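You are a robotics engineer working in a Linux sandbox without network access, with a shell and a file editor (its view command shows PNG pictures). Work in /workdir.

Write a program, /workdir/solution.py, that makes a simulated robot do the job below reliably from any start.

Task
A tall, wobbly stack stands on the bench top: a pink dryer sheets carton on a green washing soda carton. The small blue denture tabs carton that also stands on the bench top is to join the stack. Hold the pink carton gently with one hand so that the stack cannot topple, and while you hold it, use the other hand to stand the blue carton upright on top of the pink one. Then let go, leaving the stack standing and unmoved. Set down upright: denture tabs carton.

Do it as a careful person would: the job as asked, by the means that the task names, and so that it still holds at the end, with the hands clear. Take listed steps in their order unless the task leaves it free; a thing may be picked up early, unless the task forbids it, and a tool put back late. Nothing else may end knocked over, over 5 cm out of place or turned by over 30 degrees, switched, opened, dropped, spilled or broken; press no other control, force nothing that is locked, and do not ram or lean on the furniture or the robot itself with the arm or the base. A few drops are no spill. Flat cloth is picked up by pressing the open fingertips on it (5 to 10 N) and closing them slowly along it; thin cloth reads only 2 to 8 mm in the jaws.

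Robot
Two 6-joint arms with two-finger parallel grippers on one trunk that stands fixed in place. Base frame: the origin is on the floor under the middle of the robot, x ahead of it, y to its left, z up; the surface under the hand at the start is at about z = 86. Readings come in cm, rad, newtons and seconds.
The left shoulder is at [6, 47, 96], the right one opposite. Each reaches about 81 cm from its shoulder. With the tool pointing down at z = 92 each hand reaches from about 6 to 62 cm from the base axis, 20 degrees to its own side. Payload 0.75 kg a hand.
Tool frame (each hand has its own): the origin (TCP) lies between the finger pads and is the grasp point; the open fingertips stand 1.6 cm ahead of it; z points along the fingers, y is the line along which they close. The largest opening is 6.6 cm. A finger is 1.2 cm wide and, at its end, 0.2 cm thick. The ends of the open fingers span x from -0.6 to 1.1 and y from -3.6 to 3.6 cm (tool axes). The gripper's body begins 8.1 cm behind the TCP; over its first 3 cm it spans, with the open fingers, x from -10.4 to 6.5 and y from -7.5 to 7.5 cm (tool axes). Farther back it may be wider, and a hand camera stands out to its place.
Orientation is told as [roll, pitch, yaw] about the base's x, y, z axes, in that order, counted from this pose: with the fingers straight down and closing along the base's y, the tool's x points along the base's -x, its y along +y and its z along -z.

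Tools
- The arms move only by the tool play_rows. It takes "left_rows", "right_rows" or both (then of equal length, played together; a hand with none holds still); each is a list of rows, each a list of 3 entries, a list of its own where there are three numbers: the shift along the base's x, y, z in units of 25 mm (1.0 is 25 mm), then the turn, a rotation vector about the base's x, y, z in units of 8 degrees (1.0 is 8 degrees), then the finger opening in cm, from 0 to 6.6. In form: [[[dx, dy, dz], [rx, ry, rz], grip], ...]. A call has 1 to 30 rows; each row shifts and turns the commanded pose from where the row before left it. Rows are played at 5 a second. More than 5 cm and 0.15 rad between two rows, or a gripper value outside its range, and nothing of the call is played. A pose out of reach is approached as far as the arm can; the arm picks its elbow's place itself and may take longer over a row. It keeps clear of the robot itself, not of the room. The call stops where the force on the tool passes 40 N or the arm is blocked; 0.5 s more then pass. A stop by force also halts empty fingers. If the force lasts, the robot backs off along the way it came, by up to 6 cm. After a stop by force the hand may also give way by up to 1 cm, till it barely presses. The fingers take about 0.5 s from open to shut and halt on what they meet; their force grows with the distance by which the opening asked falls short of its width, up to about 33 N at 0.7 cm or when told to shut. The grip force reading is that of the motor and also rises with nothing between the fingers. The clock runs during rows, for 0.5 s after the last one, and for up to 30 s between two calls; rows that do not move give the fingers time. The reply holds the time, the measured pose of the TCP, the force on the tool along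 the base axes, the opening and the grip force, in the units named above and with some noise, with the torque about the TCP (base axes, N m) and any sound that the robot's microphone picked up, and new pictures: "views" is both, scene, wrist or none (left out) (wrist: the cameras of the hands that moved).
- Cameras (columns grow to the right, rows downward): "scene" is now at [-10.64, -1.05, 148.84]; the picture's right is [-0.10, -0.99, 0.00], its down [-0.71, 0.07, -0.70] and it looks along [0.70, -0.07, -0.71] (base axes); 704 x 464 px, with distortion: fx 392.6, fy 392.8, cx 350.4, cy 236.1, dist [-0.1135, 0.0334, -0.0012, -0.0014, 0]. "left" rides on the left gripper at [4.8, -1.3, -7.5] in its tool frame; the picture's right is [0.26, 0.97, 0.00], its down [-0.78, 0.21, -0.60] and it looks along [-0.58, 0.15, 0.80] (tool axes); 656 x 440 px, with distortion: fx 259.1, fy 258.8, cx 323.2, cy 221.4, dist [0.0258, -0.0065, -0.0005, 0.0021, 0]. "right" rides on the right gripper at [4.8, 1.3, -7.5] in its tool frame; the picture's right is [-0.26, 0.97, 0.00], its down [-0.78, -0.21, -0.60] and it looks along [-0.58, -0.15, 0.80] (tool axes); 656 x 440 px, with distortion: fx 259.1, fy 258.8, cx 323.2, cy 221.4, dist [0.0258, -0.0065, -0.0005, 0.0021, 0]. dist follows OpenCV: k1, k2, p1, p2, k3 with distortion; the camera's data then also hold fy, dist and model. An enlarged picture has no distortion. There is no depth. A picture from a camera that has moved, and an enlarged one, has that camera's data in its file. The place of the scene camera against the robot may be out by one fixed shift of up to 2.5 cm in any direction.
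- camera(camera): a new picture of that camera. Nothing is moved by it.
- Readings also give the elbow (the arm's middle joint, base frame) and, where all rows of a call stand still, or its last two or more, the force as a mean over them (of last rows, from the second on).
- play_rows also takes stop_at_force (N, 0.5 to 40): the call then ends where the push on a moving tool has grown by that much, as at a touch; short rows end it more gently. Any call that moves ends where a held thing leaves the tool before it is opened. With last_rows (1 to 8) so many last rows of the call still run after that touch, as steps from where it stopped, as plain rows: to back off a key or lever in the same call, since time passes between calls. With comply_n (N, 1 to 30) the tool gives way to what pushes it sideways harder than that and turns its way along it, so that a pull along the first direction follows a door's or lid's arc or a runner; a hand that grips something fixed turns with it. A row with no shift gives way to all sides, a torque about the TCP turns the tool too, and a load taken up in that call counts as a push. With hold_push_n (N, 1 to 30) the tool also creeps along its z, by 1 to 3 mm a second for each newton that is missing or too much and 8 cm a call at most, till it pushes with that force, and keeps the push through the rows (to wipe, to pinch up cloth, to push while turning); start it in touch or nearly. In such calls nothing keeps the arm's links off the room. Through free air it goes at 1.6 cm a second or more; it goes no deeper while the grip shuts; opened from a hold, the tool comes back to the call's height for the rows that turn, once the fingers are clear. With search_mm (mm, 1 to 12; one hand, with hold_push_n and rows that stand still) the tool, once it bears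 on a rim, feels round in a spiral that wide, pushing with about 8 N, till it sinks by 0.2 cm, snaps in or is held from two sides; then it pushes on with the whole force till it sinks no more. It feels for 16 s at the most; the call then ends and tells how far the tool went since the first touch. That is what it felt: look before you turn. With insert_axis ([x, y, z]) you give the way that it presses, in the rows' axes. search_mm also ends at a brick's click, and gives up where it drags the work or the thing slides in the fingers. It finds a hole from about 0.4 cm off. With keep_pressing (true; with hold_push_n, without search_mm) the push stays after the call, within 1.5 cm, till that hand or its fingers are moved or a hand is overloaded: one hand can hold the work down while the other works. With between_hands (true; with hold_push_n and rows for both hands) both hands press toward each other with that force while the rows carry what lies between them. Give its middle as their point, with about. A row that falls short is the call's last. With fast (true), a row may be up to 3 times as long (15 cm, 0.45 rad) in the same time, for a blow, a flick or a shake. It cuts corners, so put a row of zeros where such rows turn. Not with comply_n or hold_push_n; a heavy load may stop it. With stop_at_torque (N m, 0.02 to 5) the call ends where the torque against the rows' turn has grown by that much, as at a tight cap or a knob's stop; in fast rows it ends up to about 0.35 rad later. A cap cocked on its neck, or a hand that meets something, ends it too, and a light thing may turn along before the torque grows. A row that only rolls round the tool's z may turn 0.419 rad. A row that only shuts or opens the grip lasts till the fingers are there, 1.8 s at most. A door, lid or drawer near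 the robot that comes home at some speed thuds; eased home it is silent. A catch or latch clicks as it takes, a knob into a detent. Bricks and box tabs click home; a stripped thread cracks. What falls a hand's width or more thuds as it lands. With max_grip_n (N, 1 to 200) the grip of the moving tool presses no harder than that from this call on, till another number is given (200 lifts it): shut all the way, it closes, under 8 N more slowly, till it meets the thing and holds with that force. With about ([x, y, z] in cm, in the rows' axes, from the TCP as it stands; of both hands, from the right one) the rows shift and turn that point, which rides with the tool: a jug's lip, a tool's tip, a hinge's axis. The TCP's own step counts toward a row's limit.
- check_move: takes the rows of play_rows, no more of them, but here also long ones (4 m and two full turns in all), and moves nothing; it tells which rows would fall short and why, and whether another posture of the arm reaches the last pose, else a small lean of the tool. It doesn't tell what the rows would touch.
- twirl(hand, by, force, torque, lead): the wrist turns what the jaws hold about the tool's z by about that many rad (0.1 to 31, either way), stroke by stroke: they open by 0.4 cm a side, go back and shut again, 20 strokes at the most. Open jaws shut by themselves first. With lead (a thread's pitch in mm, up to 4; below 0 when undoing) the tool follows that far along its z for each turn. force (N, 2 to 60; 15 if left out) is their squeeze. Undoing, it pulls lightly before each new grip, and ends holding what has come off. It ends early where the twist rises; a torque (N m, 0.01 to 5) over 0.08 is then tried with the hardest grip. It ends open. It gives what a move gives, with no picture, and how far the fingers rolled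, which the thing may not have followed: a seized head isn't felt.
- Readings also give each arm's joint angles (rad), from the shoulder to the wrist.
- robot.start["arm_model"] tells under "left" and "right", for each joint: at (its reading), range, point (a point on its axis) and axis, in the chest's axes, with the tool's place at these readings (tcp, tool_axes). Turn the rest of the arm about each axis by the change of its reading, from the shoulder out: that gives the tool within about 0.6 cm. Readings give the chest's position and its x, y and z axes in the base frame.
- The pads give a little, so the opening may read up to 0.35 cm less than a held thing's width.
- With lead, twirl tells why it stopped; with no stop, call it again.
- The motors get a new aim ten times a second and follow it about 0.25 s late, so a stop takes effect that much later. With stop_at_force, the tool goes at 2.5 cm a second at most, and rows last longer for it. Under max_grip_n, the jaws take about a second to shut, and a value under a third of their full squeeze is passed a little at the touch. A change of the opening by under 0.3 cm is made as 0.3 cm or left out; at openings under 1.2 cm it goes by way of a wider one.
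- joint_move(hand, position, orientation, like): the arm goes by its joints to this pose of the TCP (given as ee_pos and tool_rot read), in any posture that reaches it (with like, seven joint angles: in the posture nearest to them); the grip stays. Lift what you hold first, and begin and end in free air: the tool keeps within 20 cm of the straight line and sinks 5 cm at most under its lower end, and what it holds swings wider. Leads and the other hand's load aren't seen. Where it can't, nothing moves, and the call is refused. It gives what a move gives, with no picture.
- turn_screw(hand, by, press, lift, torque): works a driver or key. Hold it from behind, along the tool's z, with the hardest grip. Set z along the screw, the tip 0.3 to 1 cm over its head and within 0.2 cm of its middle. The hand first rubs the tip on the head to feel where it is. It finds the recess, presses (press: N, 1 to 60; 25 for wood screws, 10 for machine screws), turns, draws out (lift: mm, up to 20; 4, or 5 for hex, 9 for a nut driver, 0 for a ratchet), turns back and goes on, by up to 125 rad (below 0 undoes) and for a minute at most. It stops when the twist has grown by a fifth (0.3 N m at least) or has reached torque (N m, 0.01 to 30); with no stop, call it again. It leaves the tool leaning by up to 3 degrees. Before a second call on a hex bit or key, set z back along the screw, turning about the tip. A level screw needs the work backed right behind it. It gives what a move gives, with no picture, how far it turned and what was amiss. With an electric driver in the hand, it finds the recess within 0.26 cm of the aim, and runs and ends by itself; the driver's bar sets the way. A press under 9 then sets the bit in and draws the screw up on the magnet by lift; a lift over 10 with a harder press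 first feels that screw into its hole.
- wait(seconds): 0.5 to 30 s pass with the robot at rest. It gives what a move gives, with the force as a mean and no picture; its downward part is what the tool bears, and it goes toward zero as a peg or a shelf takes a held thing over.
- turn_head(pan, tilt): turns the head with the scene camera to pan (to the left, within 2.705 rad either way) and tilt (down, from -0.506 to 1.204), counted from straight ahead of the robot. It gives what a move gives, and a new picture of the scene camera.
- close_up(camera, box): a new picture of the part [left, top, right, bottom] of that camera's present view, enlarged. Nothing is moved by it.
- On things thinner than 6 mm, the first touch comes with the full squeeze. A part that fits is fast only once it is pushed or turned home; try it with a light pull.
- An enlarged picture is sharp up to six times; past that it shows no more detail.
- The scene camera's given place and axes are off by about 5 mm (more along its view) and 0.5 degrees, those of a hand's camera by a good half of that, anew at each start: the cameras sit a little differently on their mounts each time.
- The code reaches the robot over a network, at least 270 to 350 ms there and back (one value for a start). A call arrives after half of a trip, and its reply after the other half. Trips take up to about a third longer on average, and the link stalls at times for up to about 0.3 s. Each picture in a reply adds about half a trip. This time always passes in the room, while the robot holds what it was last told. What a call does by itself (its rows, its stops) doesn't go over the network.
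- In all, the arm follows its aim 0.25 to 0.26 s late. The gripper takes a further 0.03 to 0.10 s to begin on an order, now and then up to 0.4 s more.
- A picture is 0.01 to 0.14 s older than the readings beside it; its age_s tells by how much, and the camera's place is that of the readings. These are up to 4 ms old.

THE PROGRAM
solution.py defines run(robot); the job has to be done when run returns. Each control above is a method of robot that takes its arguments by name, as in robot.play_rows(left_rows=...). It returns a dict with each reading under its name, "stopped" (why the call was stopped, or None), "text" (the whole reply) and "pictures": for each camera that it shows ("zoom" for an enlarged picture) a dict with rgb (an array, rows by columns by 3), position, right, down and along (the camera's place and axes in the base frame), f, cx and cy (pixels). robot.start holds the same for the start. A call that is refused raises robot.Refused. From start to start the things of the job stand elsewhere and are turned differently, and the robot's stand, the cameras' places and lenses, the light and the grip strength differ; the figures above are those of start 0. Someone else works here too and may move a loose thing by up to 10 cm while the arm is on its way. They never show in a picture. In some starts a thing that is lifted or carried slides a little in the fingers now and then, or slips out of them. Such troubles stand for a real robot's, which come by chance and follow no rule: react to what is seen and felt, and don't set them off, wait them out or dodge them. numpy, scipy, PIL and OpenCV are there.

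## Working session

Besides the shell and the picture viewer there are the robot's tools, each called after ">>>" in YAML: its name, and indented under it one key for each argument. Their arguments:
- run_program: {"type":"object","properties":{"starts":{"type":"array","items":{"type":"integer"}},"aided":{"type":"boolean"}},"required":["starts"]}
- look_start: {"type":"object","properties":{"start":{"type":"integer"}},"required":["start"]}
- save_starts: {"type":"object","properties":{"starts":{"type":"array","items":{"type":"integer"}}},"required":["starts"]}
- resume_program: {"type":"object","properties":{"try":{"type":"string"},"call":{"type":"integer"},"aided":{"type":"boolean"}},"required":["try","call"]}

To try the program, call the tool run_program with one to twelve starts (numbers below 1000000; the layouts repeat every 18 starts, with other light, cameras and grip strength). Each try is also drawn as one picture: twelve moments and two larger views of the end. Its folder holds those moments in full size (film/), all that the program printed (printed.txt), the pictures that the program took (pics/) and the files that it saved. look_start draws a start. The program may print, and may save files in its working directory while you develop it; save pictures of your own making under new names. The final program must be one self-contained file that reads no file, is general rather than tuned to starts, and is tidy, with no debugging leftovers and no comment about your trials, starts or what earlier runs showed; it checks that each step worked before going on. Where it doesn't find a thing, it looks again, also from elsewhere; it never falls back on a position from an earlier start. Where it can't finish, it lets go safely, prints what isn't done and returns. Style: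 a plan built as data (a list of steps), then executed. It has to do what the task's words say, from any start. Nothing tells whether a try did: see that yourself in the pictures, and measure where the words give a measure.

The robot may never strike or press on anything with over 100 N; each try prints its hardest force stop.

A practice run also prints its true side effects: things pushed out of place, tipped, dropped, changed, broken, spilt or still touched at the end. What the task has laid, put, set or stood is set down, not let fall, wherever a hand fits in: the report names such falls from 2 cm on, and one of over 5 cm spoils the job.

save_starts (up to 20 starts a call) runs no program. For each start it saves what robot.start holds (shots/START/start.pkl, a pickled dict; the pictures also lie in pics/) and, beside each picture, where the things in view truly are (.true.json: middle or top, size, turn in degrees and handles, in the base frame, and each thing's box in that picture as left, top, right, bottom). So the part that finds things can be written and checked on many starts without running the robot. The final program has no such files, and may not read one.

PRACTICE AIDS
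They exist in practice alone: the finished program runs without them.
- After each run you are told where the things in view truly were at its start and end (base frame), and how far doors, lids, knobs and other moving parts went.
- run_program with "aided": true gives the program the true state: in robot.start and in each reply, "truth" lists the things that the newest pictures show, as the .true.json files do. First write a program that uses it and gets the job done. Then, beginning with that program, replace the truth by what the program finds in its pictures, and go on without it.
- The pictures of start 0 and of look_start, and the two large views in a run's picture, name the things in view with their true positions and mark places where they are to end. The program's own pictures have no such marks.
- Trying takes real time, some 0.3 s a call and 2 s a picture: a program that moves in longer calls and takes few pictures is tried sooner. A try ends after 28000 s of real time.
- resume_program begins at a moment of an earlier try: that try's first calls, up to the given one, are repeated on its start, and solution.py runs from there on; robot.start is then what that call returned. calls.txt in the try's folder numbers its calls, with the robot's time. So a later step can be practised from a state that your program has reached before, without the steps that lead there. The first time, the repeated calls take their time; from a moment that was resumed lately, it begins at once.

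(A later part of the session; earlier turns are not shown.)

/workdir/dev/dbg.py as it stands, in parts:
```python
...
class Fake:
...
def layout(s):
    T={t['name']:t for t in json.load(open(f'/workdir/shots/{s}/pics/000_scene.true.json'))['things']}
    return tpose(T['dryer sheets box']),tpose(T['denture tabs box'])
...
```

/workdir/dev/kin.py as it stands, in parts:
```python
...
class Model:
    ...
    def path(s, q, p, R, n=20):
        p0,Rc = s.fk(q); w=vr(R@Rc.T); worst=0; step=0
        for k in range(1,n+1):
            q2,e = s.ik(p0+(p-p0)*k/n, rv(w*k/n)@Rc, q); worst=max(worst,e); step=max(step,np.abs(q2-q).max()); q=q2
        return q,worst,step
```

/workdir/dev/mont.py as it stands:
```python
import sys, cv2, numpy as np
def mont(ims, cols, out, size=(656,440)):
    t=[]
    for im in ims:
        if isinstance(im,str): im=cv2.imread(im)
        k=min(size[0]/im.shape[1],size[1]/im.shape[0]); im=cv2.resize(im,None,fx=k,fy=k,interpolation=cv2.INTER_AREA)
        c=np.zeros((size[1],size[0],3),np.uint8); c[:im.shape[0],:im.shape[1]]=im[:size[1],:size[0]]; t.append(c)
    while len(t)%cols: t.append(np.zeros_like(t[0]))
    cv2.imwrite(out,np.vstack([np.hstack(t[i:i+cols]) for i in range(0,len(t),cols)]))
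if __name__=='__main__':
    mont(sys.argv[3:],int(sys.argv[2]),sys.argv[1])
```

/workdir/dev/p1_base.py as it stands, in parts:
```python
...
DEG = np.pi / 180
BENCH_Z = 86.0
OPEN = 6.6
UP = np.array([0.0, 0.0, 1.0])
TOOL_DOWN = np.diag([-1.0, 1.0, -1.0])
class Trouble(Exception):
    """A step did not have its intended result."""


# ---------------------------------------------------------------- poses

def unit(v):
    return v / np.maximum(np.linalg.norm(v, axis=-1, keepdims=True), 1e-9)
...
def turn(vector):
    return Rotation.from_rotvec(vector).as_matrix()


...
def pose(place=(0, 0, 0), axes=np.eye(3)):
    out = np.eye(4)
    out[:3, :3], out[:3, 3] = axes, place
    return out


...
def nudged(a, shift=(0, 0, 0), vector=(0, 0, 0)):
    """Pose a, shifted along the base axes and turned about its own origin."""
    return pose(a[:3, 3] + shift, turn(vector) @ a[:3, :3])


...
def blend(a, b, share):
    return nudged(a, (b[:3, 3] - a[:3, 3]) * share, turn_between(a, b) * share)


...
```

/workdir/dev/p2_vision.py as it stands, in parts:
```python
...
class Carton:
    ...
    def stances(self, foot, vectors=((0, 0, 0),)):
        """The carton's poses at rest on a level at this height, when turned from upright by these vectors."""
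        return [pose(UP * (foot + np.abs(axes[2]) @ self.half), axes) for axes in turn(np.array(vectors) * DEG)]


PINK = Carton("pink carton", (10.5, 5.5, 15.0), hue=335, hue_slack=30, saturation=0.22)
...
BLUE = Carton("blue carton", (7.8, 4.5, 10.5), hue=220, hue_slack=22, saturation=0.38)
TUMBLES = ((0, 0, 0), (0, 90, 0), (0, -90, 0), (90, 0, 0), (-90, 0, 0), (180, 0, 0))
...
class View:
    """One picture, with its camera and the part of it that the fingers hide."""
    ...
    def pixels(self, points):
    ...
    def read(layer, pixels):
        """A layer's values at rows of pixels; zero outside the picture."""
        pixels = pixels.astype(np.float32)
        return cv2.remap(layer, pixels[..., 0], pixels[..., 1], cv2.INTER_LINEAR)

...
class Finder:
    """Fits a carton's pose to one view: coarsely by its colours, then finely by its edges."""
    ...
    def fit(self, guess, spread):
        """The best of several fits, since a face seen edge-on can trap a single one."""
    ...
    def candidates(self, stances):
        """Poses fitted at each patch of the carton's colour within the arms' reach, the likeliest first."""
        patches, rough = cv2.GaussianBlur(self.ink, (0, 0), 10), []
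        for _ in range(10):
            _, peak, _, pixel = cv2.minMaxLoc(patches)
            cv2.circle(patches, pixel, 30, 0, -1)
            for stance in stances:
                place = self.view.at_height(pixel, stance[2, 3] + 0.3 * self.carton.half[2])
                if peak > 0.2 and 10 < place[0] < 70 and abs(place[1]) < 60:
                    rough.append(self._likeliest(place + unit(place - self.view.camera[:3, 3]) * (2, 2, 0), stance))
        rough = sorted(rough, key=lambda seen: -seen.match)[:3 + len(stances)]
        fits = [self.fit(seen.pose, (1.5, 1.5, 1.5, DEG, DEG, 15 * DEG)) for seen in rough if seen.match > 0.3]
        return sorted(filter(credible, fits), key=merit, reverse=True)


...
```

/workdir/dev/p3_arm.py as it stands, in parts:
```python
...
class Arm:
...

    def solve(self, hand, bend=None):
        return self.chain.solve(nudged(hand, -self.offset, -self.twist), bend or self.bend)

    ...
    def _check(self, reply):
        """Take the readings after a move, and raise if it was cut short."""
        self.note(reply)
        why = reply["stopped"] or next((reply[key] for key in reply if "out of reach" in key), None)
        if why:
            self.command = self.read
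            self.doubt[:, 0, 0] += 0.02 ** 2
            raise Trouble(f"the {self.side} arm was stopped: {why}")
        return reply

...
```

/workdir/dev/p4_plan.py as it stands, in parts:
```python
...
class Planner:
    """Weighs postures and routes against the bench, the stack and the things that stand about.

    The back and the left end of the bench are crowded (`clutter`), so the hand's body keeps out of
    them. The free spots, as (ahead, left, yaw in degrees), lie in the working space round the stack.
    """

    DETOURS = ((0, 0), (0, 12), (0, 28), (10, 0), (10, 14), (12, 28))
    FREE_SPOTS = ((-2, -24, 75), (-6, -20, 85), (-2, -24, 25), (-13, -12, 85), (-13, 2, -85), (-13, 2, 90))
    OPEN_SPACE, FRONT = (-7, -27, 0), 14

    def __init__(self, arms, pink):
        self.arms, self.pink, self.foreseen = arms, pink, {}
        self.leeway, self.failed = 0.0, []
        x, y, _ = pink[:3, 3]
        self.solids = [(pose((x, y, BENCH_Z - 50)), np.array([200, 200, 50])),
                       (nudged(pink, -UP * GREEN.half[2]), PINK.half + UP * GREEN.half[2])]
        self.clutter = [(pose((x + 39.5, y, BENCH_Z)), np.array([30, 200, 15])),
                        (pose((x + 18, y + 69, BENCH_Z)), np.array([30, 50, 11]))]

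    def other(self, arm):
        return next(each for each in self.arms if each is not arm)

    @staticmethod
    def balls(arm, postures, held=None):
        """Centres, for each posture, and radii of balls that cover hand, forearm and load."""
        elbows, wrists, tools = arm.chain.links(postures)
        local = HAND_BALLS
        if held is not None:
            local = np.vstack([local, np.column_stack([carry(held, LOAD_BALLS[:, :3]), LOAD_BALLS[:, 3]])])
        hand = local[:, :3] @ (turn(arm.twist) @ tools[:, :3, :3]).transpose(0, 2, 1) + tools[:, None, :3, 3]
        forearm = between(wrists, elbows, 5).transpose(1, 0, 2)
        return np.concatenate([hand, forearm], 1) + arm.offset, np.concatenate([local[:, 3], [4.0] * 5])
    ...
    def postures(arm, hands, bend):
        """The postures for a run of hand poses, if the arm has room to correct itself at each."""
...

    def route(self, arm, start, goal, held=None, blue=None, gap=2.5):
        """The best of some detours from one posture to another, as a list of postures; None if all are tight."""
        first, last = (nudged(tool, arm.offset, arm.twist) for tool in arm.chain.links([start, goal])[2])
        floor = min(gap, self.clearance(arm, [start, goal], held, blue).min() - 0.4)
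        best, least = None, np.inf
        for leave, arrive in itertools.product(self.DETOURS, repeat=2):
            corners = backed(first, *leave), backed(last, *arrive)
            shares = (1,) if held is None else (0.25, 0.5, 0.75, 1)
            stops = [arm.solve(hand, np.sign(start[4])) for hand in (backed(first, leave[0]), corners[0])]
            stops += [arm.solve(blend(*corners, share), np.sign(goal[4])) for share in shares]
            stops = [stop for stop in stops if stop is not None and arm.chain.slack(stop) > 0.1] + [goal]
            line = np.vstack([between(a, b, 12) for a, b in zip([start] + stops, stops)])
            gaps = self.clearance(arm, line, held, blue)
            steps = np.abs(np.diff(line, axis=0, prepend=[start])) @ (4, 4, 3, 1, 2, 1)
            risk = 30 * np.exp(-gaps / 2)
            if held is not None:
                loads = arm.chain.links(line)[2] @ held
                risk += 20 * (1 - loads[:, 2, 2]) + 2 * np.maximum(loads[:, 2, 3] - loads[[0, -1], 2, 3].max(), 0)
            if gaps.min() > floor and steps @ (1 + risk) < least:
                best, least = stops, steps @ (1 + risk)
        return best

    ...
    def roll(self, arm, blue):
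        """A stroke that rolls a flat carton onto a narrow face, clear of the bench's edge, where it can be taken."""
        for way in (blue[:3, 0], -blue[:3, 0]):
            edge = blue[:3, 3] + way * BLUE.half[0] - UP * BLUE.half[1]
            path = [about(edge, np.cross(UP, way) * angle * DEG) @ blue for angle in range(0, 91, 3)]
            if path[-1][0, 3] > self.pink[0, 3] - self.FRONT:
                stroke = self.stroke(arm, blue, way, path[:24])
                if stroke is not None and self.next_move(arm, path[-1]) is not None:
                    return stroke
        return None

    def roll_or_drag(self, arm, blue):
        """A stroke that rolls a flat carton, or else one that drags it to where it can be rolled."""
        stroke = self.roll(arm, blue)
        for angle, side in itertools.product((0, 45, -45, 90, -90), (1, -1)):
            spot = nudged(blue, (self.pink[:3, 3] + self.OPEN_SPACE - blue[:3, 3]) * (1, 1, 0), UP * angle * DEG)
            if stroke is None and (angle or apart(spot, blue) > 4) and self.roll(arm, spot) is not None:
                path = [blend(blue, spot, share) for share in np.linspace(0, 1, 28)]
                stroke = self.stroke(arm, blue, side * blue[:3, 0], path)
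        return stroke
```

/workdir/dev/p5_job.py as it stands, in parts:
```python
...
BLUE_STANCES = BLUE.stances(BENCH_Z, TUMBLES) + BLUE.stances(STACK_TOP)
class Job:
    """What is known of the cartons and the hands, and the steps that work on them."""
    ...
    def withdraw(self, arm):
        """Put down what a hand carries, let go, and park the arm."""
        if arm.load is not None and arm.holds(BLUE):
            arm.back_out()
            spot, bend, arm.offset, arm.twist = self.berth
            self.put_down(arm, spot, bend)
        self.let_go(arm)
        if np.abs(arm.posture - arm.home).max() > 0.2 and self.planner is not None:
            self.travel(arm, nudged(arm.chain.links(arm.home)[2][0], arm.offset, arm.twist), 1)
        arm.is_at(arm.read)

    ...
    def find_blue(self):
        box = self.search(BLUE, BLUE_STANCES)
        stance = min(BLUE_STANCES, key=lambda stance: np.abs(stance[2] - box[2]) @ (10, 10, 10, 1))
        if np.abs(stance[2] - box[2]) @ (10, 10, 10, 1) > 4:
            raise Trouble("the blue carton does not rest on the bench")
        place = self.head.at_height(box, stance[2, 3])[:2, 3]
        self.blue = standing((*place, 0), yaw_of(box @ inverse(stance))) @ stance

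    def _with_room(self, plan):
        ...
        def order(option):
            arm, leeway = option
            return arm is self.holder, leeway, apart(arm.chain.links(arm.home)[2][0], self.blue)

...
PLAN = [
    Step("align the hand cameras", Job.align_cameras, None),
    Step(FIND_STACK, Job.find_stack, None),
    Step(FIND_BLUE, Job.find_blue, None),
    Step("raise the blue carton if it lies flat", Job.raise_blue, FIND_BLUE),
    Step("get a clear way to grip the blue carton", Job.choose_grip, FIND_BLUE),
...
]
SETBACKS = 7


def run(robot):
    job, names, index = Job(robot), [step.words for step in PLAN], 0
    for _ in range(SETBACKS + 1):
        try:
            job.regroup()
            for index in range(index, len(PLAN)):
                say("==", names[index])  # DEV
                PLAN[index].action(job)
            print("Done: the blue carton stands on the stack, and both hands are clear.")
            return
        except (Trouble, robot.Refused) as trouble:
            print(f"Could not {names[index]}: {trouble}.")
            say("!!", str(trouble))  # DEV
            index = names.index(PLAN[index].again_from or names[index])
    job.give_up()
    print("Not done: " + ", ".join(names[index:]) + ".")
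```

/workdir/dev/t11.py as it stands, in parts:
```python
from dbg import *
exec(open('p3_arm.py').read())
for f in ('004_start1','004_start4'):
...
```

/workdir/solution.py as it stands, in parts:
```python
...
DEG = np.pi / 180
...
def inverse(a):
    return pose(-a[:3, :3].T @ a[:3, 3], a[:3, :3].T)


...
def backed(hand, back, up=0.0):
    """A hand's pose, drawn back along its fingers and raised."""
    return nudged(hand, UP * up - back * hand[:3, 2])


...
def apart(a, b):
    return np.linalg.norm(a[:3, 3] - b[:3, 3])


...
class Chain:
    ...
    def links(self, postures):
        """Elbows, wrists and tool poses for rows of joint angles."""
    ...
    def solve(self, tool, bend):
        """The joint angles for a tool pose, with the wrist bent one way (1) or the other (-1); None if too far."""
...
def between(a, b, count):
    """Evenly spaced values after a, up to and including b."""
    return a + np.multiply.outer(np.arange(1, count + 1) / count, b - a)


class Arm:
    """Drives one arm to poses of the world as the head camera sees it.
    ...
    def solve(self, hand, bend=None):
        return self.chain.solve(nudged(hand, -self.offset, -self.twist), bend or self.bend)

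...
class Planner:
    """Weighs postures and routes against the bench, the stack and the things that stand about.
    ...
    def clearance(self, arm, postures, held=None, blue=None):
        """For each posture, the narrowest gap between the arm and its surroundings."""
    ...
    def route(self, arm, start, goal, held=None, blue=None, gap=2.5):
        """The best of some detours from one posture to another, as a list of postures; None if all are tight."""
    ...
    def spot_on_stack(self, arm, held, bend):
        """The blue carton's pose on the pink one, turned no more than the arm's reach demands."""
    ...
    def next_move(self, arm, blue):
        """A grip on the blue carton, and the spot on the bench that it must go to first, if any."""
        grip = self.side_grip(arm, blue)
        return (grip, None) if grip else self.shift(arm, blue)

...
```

>>> run_program:
  starts: [215]
  aided: true

```text
start 215: the program ran to its end; ended at 186 s after 69 calls; force stops 0; side effects: none; picture: runs/027_start215/film.png
truly, at the start (base frame, cm): dryer sheets box middle [41.0, 5.0, 108.5], turned -90.0 degrees; denture tabs box middle [31.9, -2.2, 91.2], turned -54.0 degrees; hair colour box middle [35.0, 30.0, 91.2], turned -90.0 degrees; toothbrush head middle [58.8, -53.0, 104.9], turned -90.0 degrees; ultraviolet steriliser box start button middle [52.8, 45.9, 91.2], slid to -0.0 (shut 0.0, open 0.3); electric toothbrush power button middle [57.4, -53.0, 96.5], slid to -0.0 (shut 0.0, open 0.3); ultraviolet steriliser box lid middle [54.9, 59.0, 91.7], turned to -0.0 degrees (shut 0.0, open 100.0); electric toothbrush middle [59.0, -53.0, 93.5], turned -90.0 degrees; ultraviolet steriliser box middle [55.0, 56.6, 88.5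], turned -90.0 degrees; brush washer pad middle [57.0, 33.0, 89.3], turned to 0.0 degrees (shut 0.0, open 360.0); brush washer middle [57.0, 31.5, 89.8], turned -90.0 degrees; bench jug middle [57.5, -25.0, 93.2], turned 0.0 degrees; brush washer switch middle [55.8, 26.1, 89.3], slid to 0.0 (shut 0.0, open 1.8); rechargeable battery middle [51.9, -70.0, 86.7], turned -94.0 degrees
truly, at the end (base frame, cm): dryer sheets box middle [40.9, 4.9, 108.5], turned -90.0 degrees; denture tabs box middle [41.0, 5.0, 121.2], turned -89.0 degrees; hair colour box middle [35.0, 30.0, 91.2], turned -90.0 degrees; toothbrush head middle [58.8, -53.0, 104.9], turned -90.0 degrees; ultraviolet steriliser box start button middle [52.8, 45.9, 91.2], slid to -0.0 (shut 0.0, open 0.3); electric toothbrush power button middle [57.4, -53.0, 96.5], slid to -0.0 (shut 0.0, open 0.3); ultraviolet steriliser box lid middle [54.9, 59.0, 91.7], turned to -0.0 degrees (shut 0.0, open 100.0); electric toothbrush middle [59.0, -53.0, 93.5], turned -90.0 degrees; ultraviolet steriliser box middle [55.0, 56.6, 88.5], turned -90.0 degrees; brush washer pad middle [57.0, 33.0, 89.3], turned to 0.0 degrees (shut 0.0, open 360.0); brush washer middle [57.0, 31.5, 89.8], turned -90.0 degrees; bench jug middle [57.5, -25.0, 93.2], turned 0.0 degrees; brush washer switch middle [55.8, 26.1, 89.3], slid to 0.0 (shut 0.0, open 1.8); rechargeable battery middle [51.9, -70.0, 86.7], turned -94.0 degrees
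truly, parts that move: ultraviolet steriliser box start button slides from 0 (shut) to 3 (open) mm: -0 at the start, -0 to -0 on the way, -0 at the end; electric toothbrush power button slides from 0 (shut) to 3 (open) mm: -0 at the start, -0 to -0 on the way, -0 at the end; ultraviolet steriliser box lid turns from 0 (shut) to 100 (open) degrees: -0 at the start, -0 to -0 on the way, -0 at the end; brush washer pad turns from 0 (shut) to 360 (open) degrees: 0 at the start, 0 to 0 on the way, 0 at the end; brush washer switch slides from 0 (shut) to 18 (open) mm: 0 at the start, 0 to 0 on the way, 0 at the end; bench third top drawer slides from 0 (shut) to 400 (open) mm: 0 at the start, 0 to 0 on the way, 0 at the end; wax warmer dial turns from 0 (shut) to 180 (open) degrees: 0 at the start, 0 to 0 on the way, 0 at the end; roller heater lid turns from 0 (shut) to 100 (open) degrees: -0 at the start, -0 to -0 on the way, -0 at the end
Done: the blue carton stands on the stack, and both hands are clear.
calls 69 time 185.1
```

```bash
cd /workdir/dev; cp final_v1.py ../solution.py; cat > t48.py <<'E'
from dbg import *
R=Fake(0); arms=[Arm(R,'right'),Arm(R,'left')]
im=np.full((6*230,3*420,3),255,np.uint8)
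for s in range(18):
    pink,blue=layout(s); P=Planner(arms,pink); ox,oy=(s%3)*420,(s//3)*230
    def px(p): q=p-pink[:3,3]; return int(ox+160-q[1]*6),int(oy+80-q[0]*6)
    cv2.rectangle(im,px(pink[:3,3]+(2.75,5.25,0)),px(pink[:3,3]-(2.75,5.25,0)),(200,0,200))
    cv2.line(im,px(pink[:3,3]+(-18.35,25,0)),px(pink[:3,3]+(-18.35,-40,0)),(0,0,0)); cv2.line(im,px(pink[:3,3]+(9.5,25,0)),px(pink[:3,3]+(9.5,-40,0)),(0,0,255))
    cv2.circle(im,px(pink[:3,3]+(-6,25,0)),20,(0,150,200)); cv2.putText(im,str(s),(ox+5,oy+50),0,0.6,(0,0,0))
    for _ in range(2):
        for a in sorted(arms,key=lambda arm: apart(arm.chain.links(arm.home)[2][0], blue)):
            m=P.next_move(a,blue)
            if m: break
        g,sp=m; back=0
        if sp is None: sp=P.spot_on_stack(a,inverse(g.grasp),g.bend); back=10
        l=a.solve(backed(g.box@g.grasp,0,4),g.bend); t=time.time(); r=P.route(a,l,a.solve(backed(sp@g.grasp,back,4),g.bend),inverse(g.grasp)); t=time.time()-t
        line=np.vstack([l]+[between(x,y,12) for x,y in zip([l]+r,r)]); loads=(a.chain.links(line)[2]@inverse(g.grasp)); pl=loads[:,:3,3]
        for p in pl: h=(p[2]-91.25)/35; cv2.circle(im,px(p),2,(int(255*(1-h)),0,int(255*h)),-1)
        if back:
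            print(s,a.side,g.bend,f'minx {(pl[:,0]-pink[0,3]).min():.1f} maxx {(pl[:,0]-pink[0,3]).max():.1f} len {np.linalg.norm(np.diff(pl,axis=0),axis=1).sum():.0f} top {pl[:,2].max():.0f} tilt {np.arccos(loads[:,2,2].min())/DEG:.0f} gap {P.clearance(a,line[12:],inverse(g.grasp)).min():.1f} t {t:.2f}'); break
        blue=sp
cv2.imwrite('../v/routes.png',im)
E
python3 t48.py
```

```text
0 right 1 minx -3.4 maxx 0.0 len 54 top 128 tilt 5 gap 3.6 t 0.14
1 right 1 minx -2.7 maxx 6.6 len 43 top 128 tilt 5 gap 3.0 t 0.15
2 right 1 minx -2.0 maxx 0.3 len 45 top 128 tilt 1 gap 3.6 t 0.13
3 right 1 minx -8.0 maxx -0.0 len 54 top 128 tilt 6 gap 3.6 t 0.15
4 right 1 minx -4.1 maxx 0.4 len 55 top 130 tilt 22 gap 3.6 t 0.13
5 right 1 minx -12.4 maxx -0.0 len 56 top 128 tilt 6 gap 3.6 t 0.14
6 right -1 minx -12.3 maxx 0.4 len 56 top 129 tilt 4 gap 5.3 t 0.14
7 right 1 minx -2.7 maxx 3.5 len 49 top 128 tilt 3 gap 3.6 t 0.15
8 right 1 minx -0.0 maxx 6.8 len 41 top 128 tilt 4 gap 3.6 t 0.14
9 right 1 minx -19.2 maxx -0.0 len 61 top 128 tilt 10 gap 3.9 t 0.14
10 right 1 minx -10.1 maxx -0.0 len 42 top 128 tilt 1 gap 3.5 t 0.14
11 right -1 minx -8.3 maxx -0.0 len 42 top 128 tilt 4 gap 3.5 t 0.14
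12 right 1 minx -2.0 maxx 0.3 len 45 top 128 tilt 1 gap 3.6 t 0.13
13 right 1 minx -2.0 maxx 0.3 len 45 top 128 tilt 1 gap 3.6 t 0.14
14 right 1 minx -2.0 maxx 0.3 len 45 top 128 tilt 1 gap 3.6 t 0.13
15 right 1 minx -7.1 maxx -0.6 len 42 top 129 tilt 14 gap 3.6 t 0.13
16 right 1 minx -8.4 maxx -0.0 len 57 top 128 tilt 3 gap 6.4 t 0.14
17 left -1 minx -16.5 maxx -0.0 len 63 top 132 tilt 12 gap 3.5 t 0.14
```

View /workdir/v/routes.png

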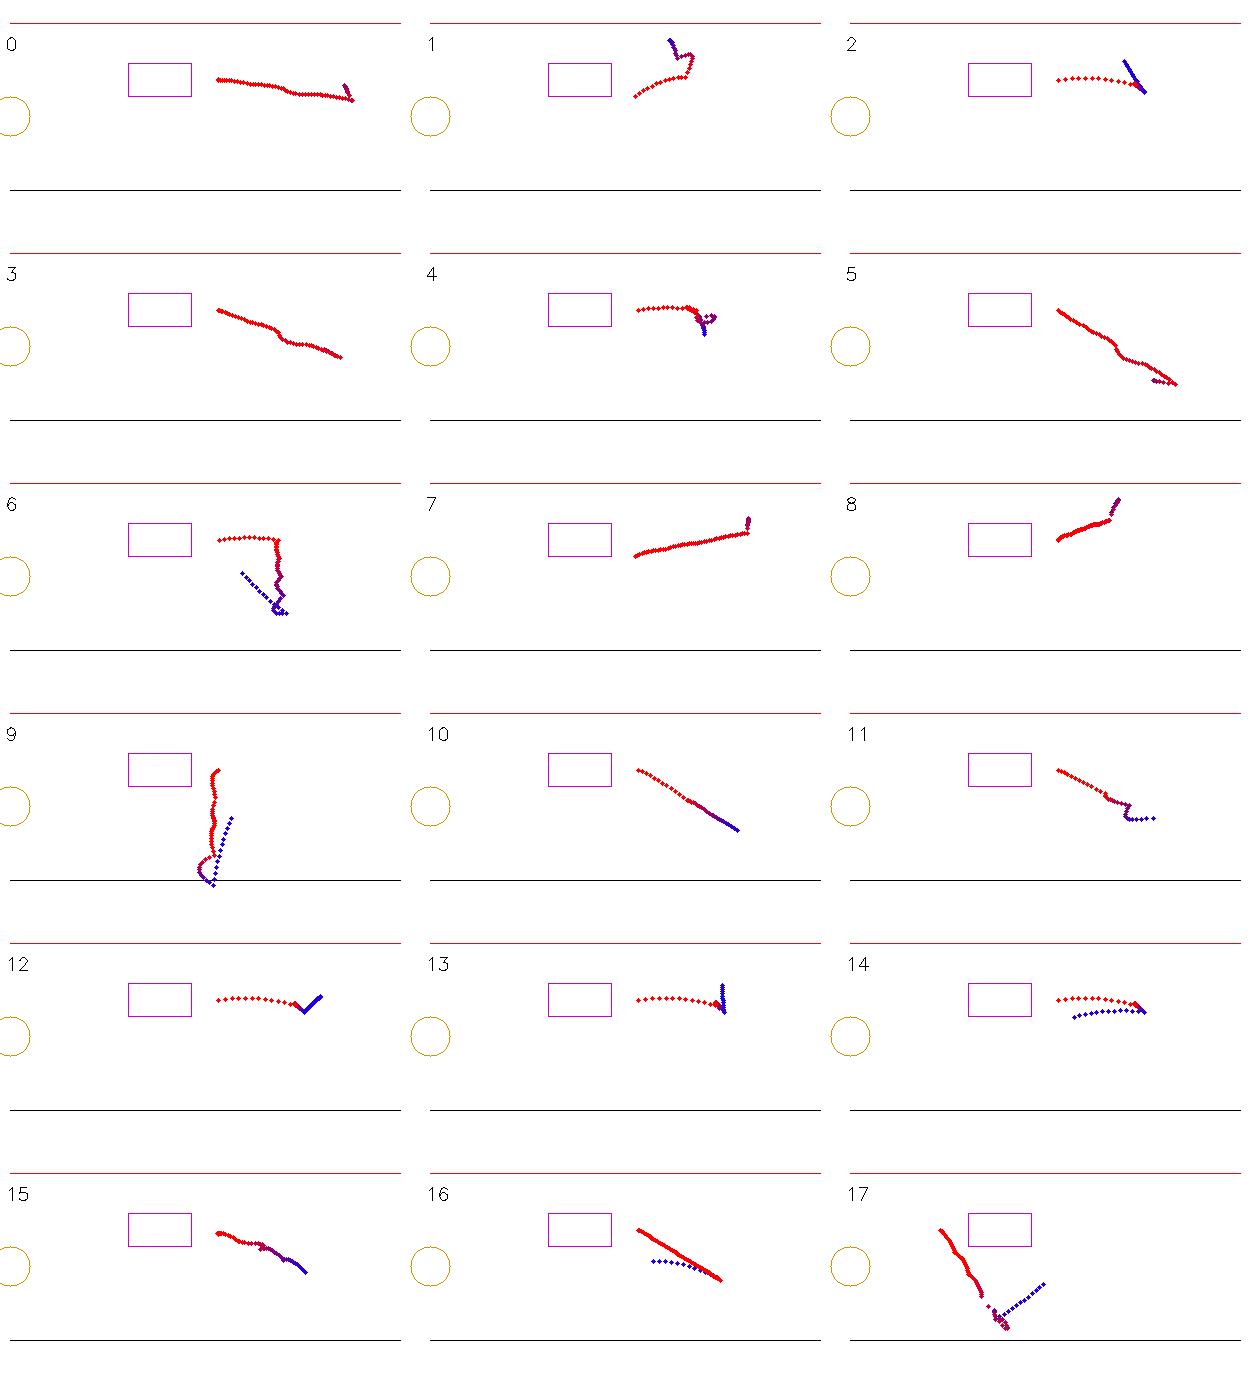

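```bash
cd /workdir/dev; cat > t49.py <<'E'
import sys,glob,re
import numpy as np
np.set_printoptions(precision=1,suppress=True)
for d in sorted(glob.glob('/workdir/runs/0*_start*/log.txt')):
    T=open(d).read().split('\n'); tr=[(i,l) for i,l in enumerate(T) if 'truth dentu' in l]
    for i,l in enumerate(T):
        if '!!' in l and ('dropped from' in l or 'left the tool' in l or 'slipped out' in l):
            b=[x[1].split('dentu')[1] for x in tr if x[0]<i][-2:]; a=[x[1].split('dentu')[1] for x in tr if x[0]>i][:1]
            print(d.split('/')[3],re.sub(r'the \w+ arm was stopped: stopped|\(.*','',l)[:45],b,a)
E
python3 t49.py; python3 - <<'E'
import sys; sys.path.insert(0,'/workdir/dev')
from dbg import *
ims=[]
for s in (17,7):
    st=Fake(s).start; v=View(st['pictures']['scene']); im=(v.rgb[:,:,::-1]*255).astype(np.uint8).copy(); pink,_=layout(s)
    im=cv2.resize(im,None,fx=1.5,fy=1.5,interpolation=cv2.INTER_CUBIC)
    for x,z,col in ((pink[0,3]-18.35,86,(0,0,255)),(19,83.35,(0,255,0)),(10,83.35,(255,255,0))):
        for y in range(-60,61,5): cv2.circle(im,tuple(int(1.5*c) for c in v.pixels(np.array([x,y,z]))),2,col,-1)
    ims.append(im[300:])
cv2.imwrite('/workdir/v/a.png',np.vstack(ims))
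E
```

```text
008_start22 [13] !!  in row 11  [' ([37.0, -16.0, 92.2], -43.0, 0)', ' ([44.6, -14.2, 88.2], -57.0, 90)'] []
013_start48 [51] !!  in row 6  [' ([38.7, -19.0, 95.1], 75.0, 0)', ' ([39.1, -17.0, 91.2], 83.0, 0)'] [' ([39.1, -17.0, 91.3], 84.0, 0)']
018_start39 [29] !! dropped from [ 34. -22. 115.] [' ([34.7, -22.3, 113.0], 174.0, 19)', ' ([44.5, -14.1, 89.9], 133.0, 90)'] [' ([44.5, -14.1, 89.9], 37.0, 90)']
018_start40 [30] !! dropped from [ 39. -16. 115.] [' ([39.7, -15.7, 112.9], 27.0, 17)', ' ([35.9, -27.4, 89.9], 149.0, 90)'] [' ([35.9, -27.4, 89.9], 73.0, 90)']
018_start43 [28] !! dropped from [ 47. -23. 122.] [' ([47.7, -22.6, 119.8], 180.0, 11)', ' ([29.3, -17.0, 88.2], 26.0, 90)'] [' ([29.5, -16.9, 88.2], 26.0, 90)']
018_start44 [31] !! dropped from [ 44. -14. 122.] [' ([45.6, -13.4, 119.9], -166.0, 20)', ' ([45.3, -5.2, 89.9], -101.0, 90)'] []
018_start46 [31] !! dropped from [ 35. -14. 120.] [' ([34.8, -14.5, 117.9], 78.0, 17)', ' ([19.3, -9.6, 87.2], 96.0, 108)'] [' ([19.3, -9.2, 87.2], 96.0, 108)']
018_start52 [30] !! dropped from [ 35. -18. 112.] [' ([34.7, -16.7, 109.6], 82.0, 12)', ' ([41.7, -6.0, 89.9], 90.0, 90)'] []
019_start41 [32] !! dropped from [ 29. -23. 120.] [' ([29.4, -22.8, 118.5], 5.0, 16)', ' ([41.5, -19.8, 88.2], -107.0, 90)'] [' ([41.4, -20.3, 88.2], -106.0, 90)']
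019_start42 [31] !! dropped from [ 27. -12. 107.] [' ([25.7, -11.4, 103.4], 62.0, 19)', ' ([14.7, -8.7, 85.5], 94.0, 90)'] []
019_start44 [31] !! dropped from [ 46. -14. 112.] [' ([47.8, -14.4, 110.7], -172.0, 17)', ' ([55.8, -5.4, 88.2], 111.0, 90)'] []
019_start45 [29] !! dropped from [ 26.  -5. 116.] [' ([26.9, -6.3, 114.1], 4.0, 17)', ' ([16.8, -9.9, 87.2], 11.0, 90)'] [' ([16.8, -9.9, 87.2], 10.0, 90)']
019_start46 [30] !! dropped from [ 32. -17. 107.] [' ([32.6, -17.5, 106.1], 73.0, 22)', ' ([32.8, -5.7, 89.9], 20.0, 90)'] [' ([32.8, -5.8, 93.3], -143.0, 90)']
019_start52 [30] !! dropped from [ 35. -18. 119.] [' ([34.0, -17.0, 116.5], 74.0, 17)', ' ([29.7, -2.4, 88.2], -155.0, 90)'] [' ([30.0, -2.3, 88.2], -155.0, 90)']
021_start42 [49] !!  in row 14  [' ([35.5, -8.8, 94.8], 47.0, 0)', ' ([30.2, -14.9, 91.2], 46.0, 0)'] [' ([30.3, -14.9, 91.3], 47.0, 0)']
023_start66 [16] !!  in row 30  [' ([41.6, -21.8, 95.1], 96.0, 1)', ' ([40.3, -20.0, 91.2], -165.0, 0)'] [' ([40.3, -20.0, 91.3], -165.0, 0)']
```

View /workdir/v/a.png

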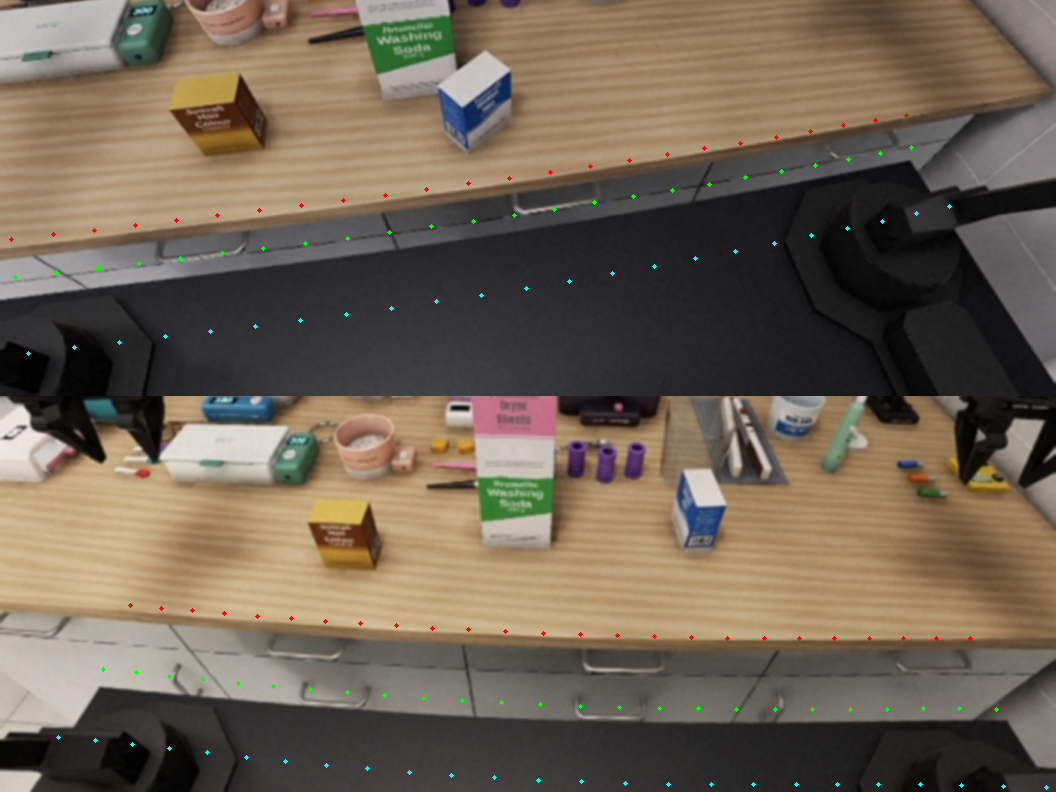

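```bash
cd /workdir/dev; cat > t50.py <<'E'
from dbg import *
for s in (0,1,3,7,9,13,15,17):
    st=Fake(s).start; v=View(st['pictures']['scene']); pink,_=layout(s)
    seen=Finder(v,PINK).fit(pink,[1.5]*3+[0.3*DEG]*3)
    v.camera=nudged(v.camera,pink[:3,3]-seen.pose[:3,3]); o=f'{s} shift {pink[:3,3]-seen.pose[:3,3]} '
    for z,lo,hi,layer in ((86,pink[0,3]-24,pink[0,3]-14,v.hsv[...,2]),(83.35,12,21,v.hsv[...,2])):
        xs=np.arange(lo,hi,0.05); r=[]
        for y in (-25,-15,-5,5,15):
            p=v.pixels(np.column_stack([xs,np.full_like(xs,y),np.full_like(xs,z)]))[None]; b=v.read(layer,p)[0]
            d=b[6:]-b[:-6]; top=np.flatnonzero(d>0.6*d.max()); r.append(xs[3:-3][top[-1] if z==86 else top[0]]-(pink[0,3] if z==86 else 0))
        o+=f' {np.round(r,1)}'
    print(o)
E
python3 t50.py
```

```text
0 shift [-0.31  0.45  1.24]  [-17.6 -17.6 -17.6 -17.6 -17.6] [17.9 20.  17.9 18.  17.9]Traceback (most recent call last):
  File "/workdir/dev/t50.py", line 10, in <module>
    d=b[6:]-b[:-6]; top=np.flatnonzero(d>0.6*d.max()); r.append(xs[3:-3][top[-1] if z==86 else top[0]]-(pink[0,3] if z==86 else 0))
                                                                                               ~~~^^^
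IndexError: index 0 is out of bounds for axis 0 with size 0
```

View /workdir/runs/026_start215/film/03_189s.png

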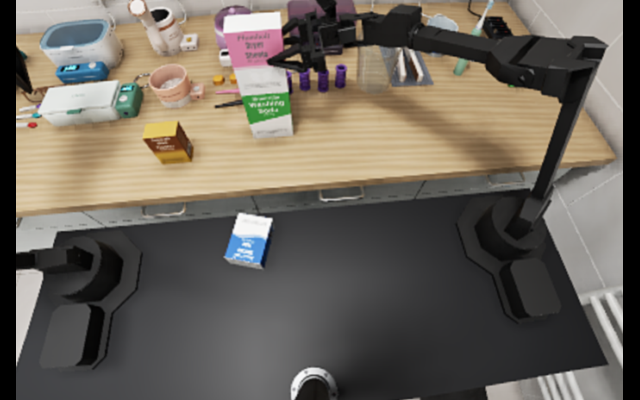

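```bash
cd /workdir/dev; mkdir -p old6; cp p*.py old6/; python3 - <<'E'
def sub(f,a,b):
    s=open(f).read(); assert s.count(a)==1,(f,a,s.count(a)); open(f,'w').write(s.replace(a,b))
sub('p1_base.py','BENCH_Z = 86.0\n','BENCH_Z = 86.0\nDECK_Z, DECK_FRONT = 83.35, 18.0  # the plate on which the arms stand\n')
sub('p1_base.py','''    """A step did not have its intended result."""
''','''    """A step did not have its intended result."""


class Knock(Trouble):
    """An arm has run into something."""
''')
sub('p2_vision.py','10 < place[0] < 70','0 < place[0] < 70')
sub('p3_arm.py','''            raise Trouble(f"the {self.side} arm was stopped: {why}")''','''            raise (Knock if "force" in why or "blocked" in why else Trouble)(f"the {self.side} arm was stopped: {why}")''')
sub('p4_plan.py','''    The back and the left end of the bench are crowded (`clutter`), so the hand's body keeps out of
    them. The free spots, as (ahead, left, yaw in degrees), lie in the working space round the stack.
    """
''','''    The bench is open round the stack, from its front edge to the crowded back and left end
    (`clutter`), which the hand's body keeps out of. Places in that open space are given from the
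    stack as (ahead, left): free spots, with a yaw in degrees, and where a load may be hoisted.
    """
''')
sub('p4_plan.py','''    OPEN_SPACE, FRONT = (-7, -27, 0), 14
''','''    HOISTS = ((-4, -14), (-4, -20), (-8, -14), (-8, -20), (-10, 0), (-8, 10))
    OPEN_SPACE, DECK_SPACE = (-7, -27, 0), (8, -8, 0)
''')
sub('p4_plan.py','''        self.solids = [(pose((x, y, BENCH_Z - 50)), np.array([200, 200, 50])),
''','''        self.edge, self.back, self.left = x - 18, x + 9.5, y + 19
        self.solids = [(pose((x, y, DECK_Z - 50)), np.array([200, 200, 50])),
                       (pose((self.edge + 100, y, BENCH_Z - 50)), np.array([100, 200, 50])),
''')
sub('p4_plan.py','''        self.clutter = [(pose((x + 39.5, y, BENCH_Z)), np.array([30, 200, 15])),
                        (pose((x + 18, y + 69, BENCH_Z)), np.array([30, 50, 11]))]
''','''        self.clutter = [(pose((self.back + 30, y, BENCH_Z)), np.array([30, 200, 15])),
                        (pose((x + 18, self.left + 50, BENCH_Z)), np.array([30, 50, 11]))]
''')
sub('p4_plan.py','''    @staticmethod
    def balls(''','''    def on_bench(self, box):
        return box[0, 3] > self.edge

    @staticmethod
    def balls(''')
sub('p4_plan.py','''    def route(self, arm, start, goal, held=None, blue=None, gap=2.5):''','''    def hazard(self, loads):
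        """The cost of having the carton at these poses: tilted, high up, or near the rim of the open bench."""
        x, y, z = loads[:, :3, 3].T
        fall = np.maximum(z - BENCH_Z - BLUE.half[2], 0)
        margins = np.maximum([x - self.edge, self.back - x, self.left - y], 0)
        return (20 * (1 - loads[:, 2, 2]) + 2 * np.maximum(z - max(z[0], z[-1]), 0) + 0.2 * fall
                + 20 * np.exp(-np.square(margins / (2 + 0.22 * fall))).sum(0))

    def detours(self, first, last, held):
        """Triples of hand poses by which to go from one pose to another."""
        for leave, arrive in itertools.product(self.DETOURS, repeat=2):
            yield backed(first, leave[0]), backed(first, *leave), backed(last, *arrive)
        for place, share in itertools.product(self.HOISTS, (0, 0.5, 1)) if held is not None else ():
            axes = (blend(first, last, share) @ held)[:3, :3]
            near, far = (pose((*self.pink[:2, 3] + place, (end @ held)[2, 3]), axes) @ inverse(held)
                         for end in (first, last))
            yield blend(first, near, 0.5), near, far

    def route(self, arm, start, goal, held=None, blue=None, gap=2.5):''')
sub('p4_plan.py','''        for leave, arrive in itertools.product(self.DETOURS, repeat=2):
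            corners = backed(first, *leave), backed(last, *arrive)
            shares = (1,) if held is None else (0.25, 0.5, 0.75, 1)
            stops = [arm.solve(hand, np.sign(start[4])) for hand in (backed(first, leave[0]), corners[0])]
            stops += [arm.solve(blend(*corners, share), np.sign(goal[4])) for share in shares]
''','''        for lead, near, far in self.detours(first, last, held):
            shares = (1,) if held is None else (0.25, 0.5, 0.75, 1)
            stops = [arm.solve(hand, np.sign(start[4])) for hand in (lead, near)]
            stops += [arm.solve(blend(near, far, share), np.sign(goal[4])) for share in shares]
''')
sub('p4_plan.py','''                loads = arm.chain.links(line)[2] @ held
                risk += 20 * (1 - loads[:, 2, 2]) + 2 * np.maximum(loads[:, 2, 3] - loads[[0, -1], 2, 3].max(), 0)
''','''                risk += self.hazard(nudged_all(arm.chain.links(line)[2], arm) @ held)
''')
sub('p4_plan.py','''                risk += self.hazard(nudged_all(arm.chain.links(line)[2], arm) @ held)
''','''                risk += self.hazard(arm.hands(line) @ held)
''')
sub('p4_plan.py','''        first, last = (nudged(tool, arm.offset, arm.twist) for tool in arm.chain.links([start, goal])[2])
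''','''        first, last = arm.hands([start, goal])
''')
sub('p3_arm.py','''    def solve(self, hand, bend=None):''','''    def hands(self, postures):
        """Where the hand will truly be at these postures."""
        tools = self.chain.links(postures)[2]
        tools[:, :3, :3] = turn(self.twist) @ tools[:, :3, :3]
        tools[:, :3, 3] += self.offset
        return tools

    def solve(self, hand, bend=None):''')
sub('p5_job.py','''nudged(arm.chain.links(arm.home)[2][0], arm.offset, arm.twist), 1)''','''arm.hands(arm.home)[0], 1)''')
sub('p5_job.py','''apart(arm.chain.links(arm.home)[2][0], self.blue)''','''apart(arm.hands(arm.home)[0], self.blue)''')
sub('p4_plan.py','''        """A stroke that rolls a flat carton onto a narrow face, clear of the bench's edge, where it can be taken."""''','''        """A stroke that rolls a flat carton onto a narrow face, clear of any edge, where it can be taken."""''')
sub('p4_plan.py','''            if path[-1][0, 3] > self.pink[0, 3] - self.FRONT:
''','''            ahead = path[-1][0, 3]
            if ahead > self.edge + 4 if self.on_bench(blue) else 2 < ahead < DECK_FRONT - 4:
''')
sub('p4_plan.py','''        stroke = self.roll(arm, blue)
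        for angle''','''        stroke = self.roll(arm, blue)
        space = self.pink[:3, 3] + self.OPEN_SPACE if self.on_bench(blue) else self.DECK_SPACE
        for angle''')
sub('p4_plan.py','''(self.pink[:3, 3] + self.OPEN_SPACE - blue[:3, 3]) * (1, 1, 0)''','''(space - blue[:3, 3]) * (1, 1, 0)''')
sub('p5_job.py','''        stance = min(BLUE_STANCES, key=lambda stance: np.abs(stance[2] - box[2]) @ (10, 10, 10, 1))
        if np.abs(stance[2] - box[2]) @ (10, 10, 10, 1) > 4:
            raise Trouble("the blue carton does not rest on the bench")
''','''        stances = BLUE_STANCES if self.planner.on_bench(box) else BLUE.stances(DECK_Z, TUMBLES)
        stance = min(stances, key=lambda stance: np.abs(stance[2] - box[2]) @ (10, 10, 10, 1))
        if np.abs(stance[2] - box[2]) @ (10, 10, 10, 1) > 4:
            raise Trouble("the blue carton does not rest on a level place")
''')
sub('p5_job.py','''SETBACKS = 7


def run(robot):
    job, names, index = Job(robot), [step.words for step in PLAN], 0
    for _ in range(SETBACKS + 1):
''','''SETBACKS, KNOCK_COUNTS_AS = 8, 4


def run(robot):
    job, names = Job(robot), [step.words for step in PLAN]
    index = setbacks = 0
    while setbacks < SETBACKS:
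''')
sub('p5_job.py','''            index = names.index(PLAN[index].again_from or names[index])
''','''            index = names.index(PLAN[index].again_from or names[index])
            setbacks += KNOCK_COUNTS_AS if isinstance(trouble, Knock) else 1
''')
E
python3 t48.py; python3 t14.py | cut -c1-150; grep -ho "stopped in row [0-9]* ([a-z]* hand): [a-z' ]*" ../runs/*/printed.txt ../runs/*/log.txt | sed 's/.*: //' | sort | uniq -c
```

```text
0 right 1 minx -3.4 maxx 0.0 len 47 top 128 tilt 12 gap 3.6 t 0.20
1 right 1 minx -4.3 maxx 6.6 len 51 top 128 tilt 6 gap 6.0 t 0.19
2 right 1 minx -2.0 maxx -0.0 len 39 top 129 tilt 0 gap 3.6 t 0.20
3 right 1 minx -8.0 maxx -0.0 len 52 top 128 tilt 36 gap 3.6 t 0.19
4 right 1 minx -4.1 maxx 0.2 len 41 top 129 tilt 13 gap 3.6 t 0.18
5 right 1 minx -12.4 maxx -0.0 len 49 top 128 tilt 16 gap 3.6 t 0.20
6 right -1 minx -5.6 maxx -0.0 len 43 top 127 tilt 3 gap 3.4 t 0.20
7 right 1 minx -2.7 maxx 1.6 len 41 top 128 tilt 6 gap 3.6 t 0.21
8 right 1 minx -5.4 maxx 3.3 len 59 top 128 tilt 24 gap 3.0 t 0.21
9 right 1 minx -8.0 maxx 0.4 len 56 top 130 tilt 19 gap 3.6 t 0.21
10 right 1 minx -10.1 maxx -0.0 len 38 top 128 tilt 0 gap 3.5 t 0.22
11 right -1 minx -8.0 maxx -0.0 len 37 top 128 tilt 2 gap 3.4 t 0.21
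12 right 1 minx -2.0 maxx -0.0 len 39 top 129 tilt 0 gap 3.6 t 0.21
13 right 1 minx -2.0 maxx 0.0 len 39 top 129 tilt 0 gap 3.6 t 0.22
14 right 1 minx -2.0 maxx -0.0 len 39 top 129 tilt 0 gap 3.6 t 0.21
15 right 1 minx -7.1 maxx -0.6 len 42 top 129 tilt 14 gap 3.6 t 0.21
16 right 1 minx -5.2 maxx -0.0 len 41 top 128 tilt 0 gap 3.6 t 0.21
17 left -1 minx -16.5 maxx -0.0 len 63 top 132 tilt 12 gap 3.5 t 0.22
0 [ 37.6 -32. ] SIDE right az -2 dip 14 c [0.   1.25] bend 1 room 1.1 low 12.8 elbow 2.7 place az 90 tilt 12 q5min 0.26 gap 4.5 t0.5
1 [52.6 -9.9] SIDE right az 9 dip 14 c [0.   1.25] bend 1 room 1.1 low 12.8 elbow 2.0 place az 74 tilt 6 q5min 0.51 gap 6.0 t0.5
2 [ 44.  -15.8] SHIFT right az 88 dip 72 c [0.  2.8] bend 1 room 0.3 low 18.2 elbow 1.3 to [ 39. -19.] 75 z 4.0..4.2 t0.6
3 [ 33.  -25.1] SIDE right az 2 dip 14 c [0.   1.25] bend 1 room 1.2 low 12.8 elbow 2.6 place az 90 tilt 36 q5min 0.60 gap 3.6 t0.5
4 [ 36.9 -15.8] SIDE right az -43 dip 14 c [0.   1.25] bend 1 room 1.1 low 12.8 elbow 1.2 place az 90 tilt 13 q5min 0.57 gap 3.6 t0.5
5 [ 28.6 -24.2] SIDE right az 0 dip 14 c [0.   1.25] bend 1 room 3.4 low 12.8 elbow 2.5 place az 90 tilt 16 q5min 0.12 gap 3.6 t0.5
6 [35.4 -8.8] SIDE right az 47 dip 10 c [0.  2.2] bend -1 room 1.4 low 13.1 elbow 2.7 place az 90 tilt 3 q5min 0.77 gap 3.4 t0.5
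7 [ 47.1 -22.9] SIDE right az 5 dip 14 c [0.   1.25] bend 1 room 1.1 low 12.8 elbow 2.5 place az 74 tilt 6 q5min 0.15 gap 4.5 t0.5
8 [ 44.3 -13.2] SIDE right az 26 dip 14 c [0.   1.25] bend 1 room 1.1 low 12.8 elbow 2.5 place az 90 tilt 24 q5min 0.29 gap 3.0 t0.6
9 [33. -7.] SIDE right az -15 dip 14 c [0.   1.25] bend 1 room 1.1 low 12.8 elbow 1.5 place az 90 tilt 19 q5min 0.35 gap 3.6 t0.5
10 [ 30.9 -21.2] SIDE right az 74 dip 14 c [0.   1.25] bend 1 room 1.1 low 12.8 elbow 2.7 place az 90 tilt 0 q5min 0.92 gap 3.5 t0.5
11 [ 33.  -20.6] SIDE right az 51 dip 14 c [0.   1.25] bend -1 room 1.1 low 12.8 elbow 2.9 place az 90 tilt 2 q5min 0.55 gap 3.4 t0.5
12 [ 41.6 -21.8] SHIFT right az 96 dip 72 c [0.   1.25] bend 1 room 0.9 low 16.6 elbow 1.5 to [ 39. -19.] 75 z 4.0..4.0 t0.6
13 [ 43.5 -23.8] SHIFT right az 81 dip 72 c [0.  2.8] bend 1 room 0.9 low 18.2 elbow 1.5 to [ 39. -24.] 75 z 4.0..4.1 t0.6
14 [38.1 -7.4] SHIFT right az 104 dip 60 c [0.   1.25] bend 1 room 0.9 low 15.7 elbow 1.4 to [ 39. -19.] 75 z 4.0..4.3 t0.6
15 [ 38.9 -24.2] SIDE right az -53 dip 14 c [0.   1.25] bend 1 room 1.1 low 12.8 elbow 1.5 place az 86 tilt 14 q5min 0.59 gap 3.6 t0.5
16 [35.8 -7.3] SIDE right az 74 dip 14 c [0.   1.25] bend 1 room 1.1 low 12.8 elbow 2.4 place az 90 tilt 0 q5min 0.79 gap 3.6 t0.5
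17 [31.9 -2.2] SIDE left az -54 dip 10 c [0.  2.2] bend -1 room 1.4 low 13.1 elbow 2.4 place az -90 tilt 12 q5min 0.17 gap 3.5 t0.7
      5 the force on the tool passed its limit at 
     16 the held thing left the tool
```

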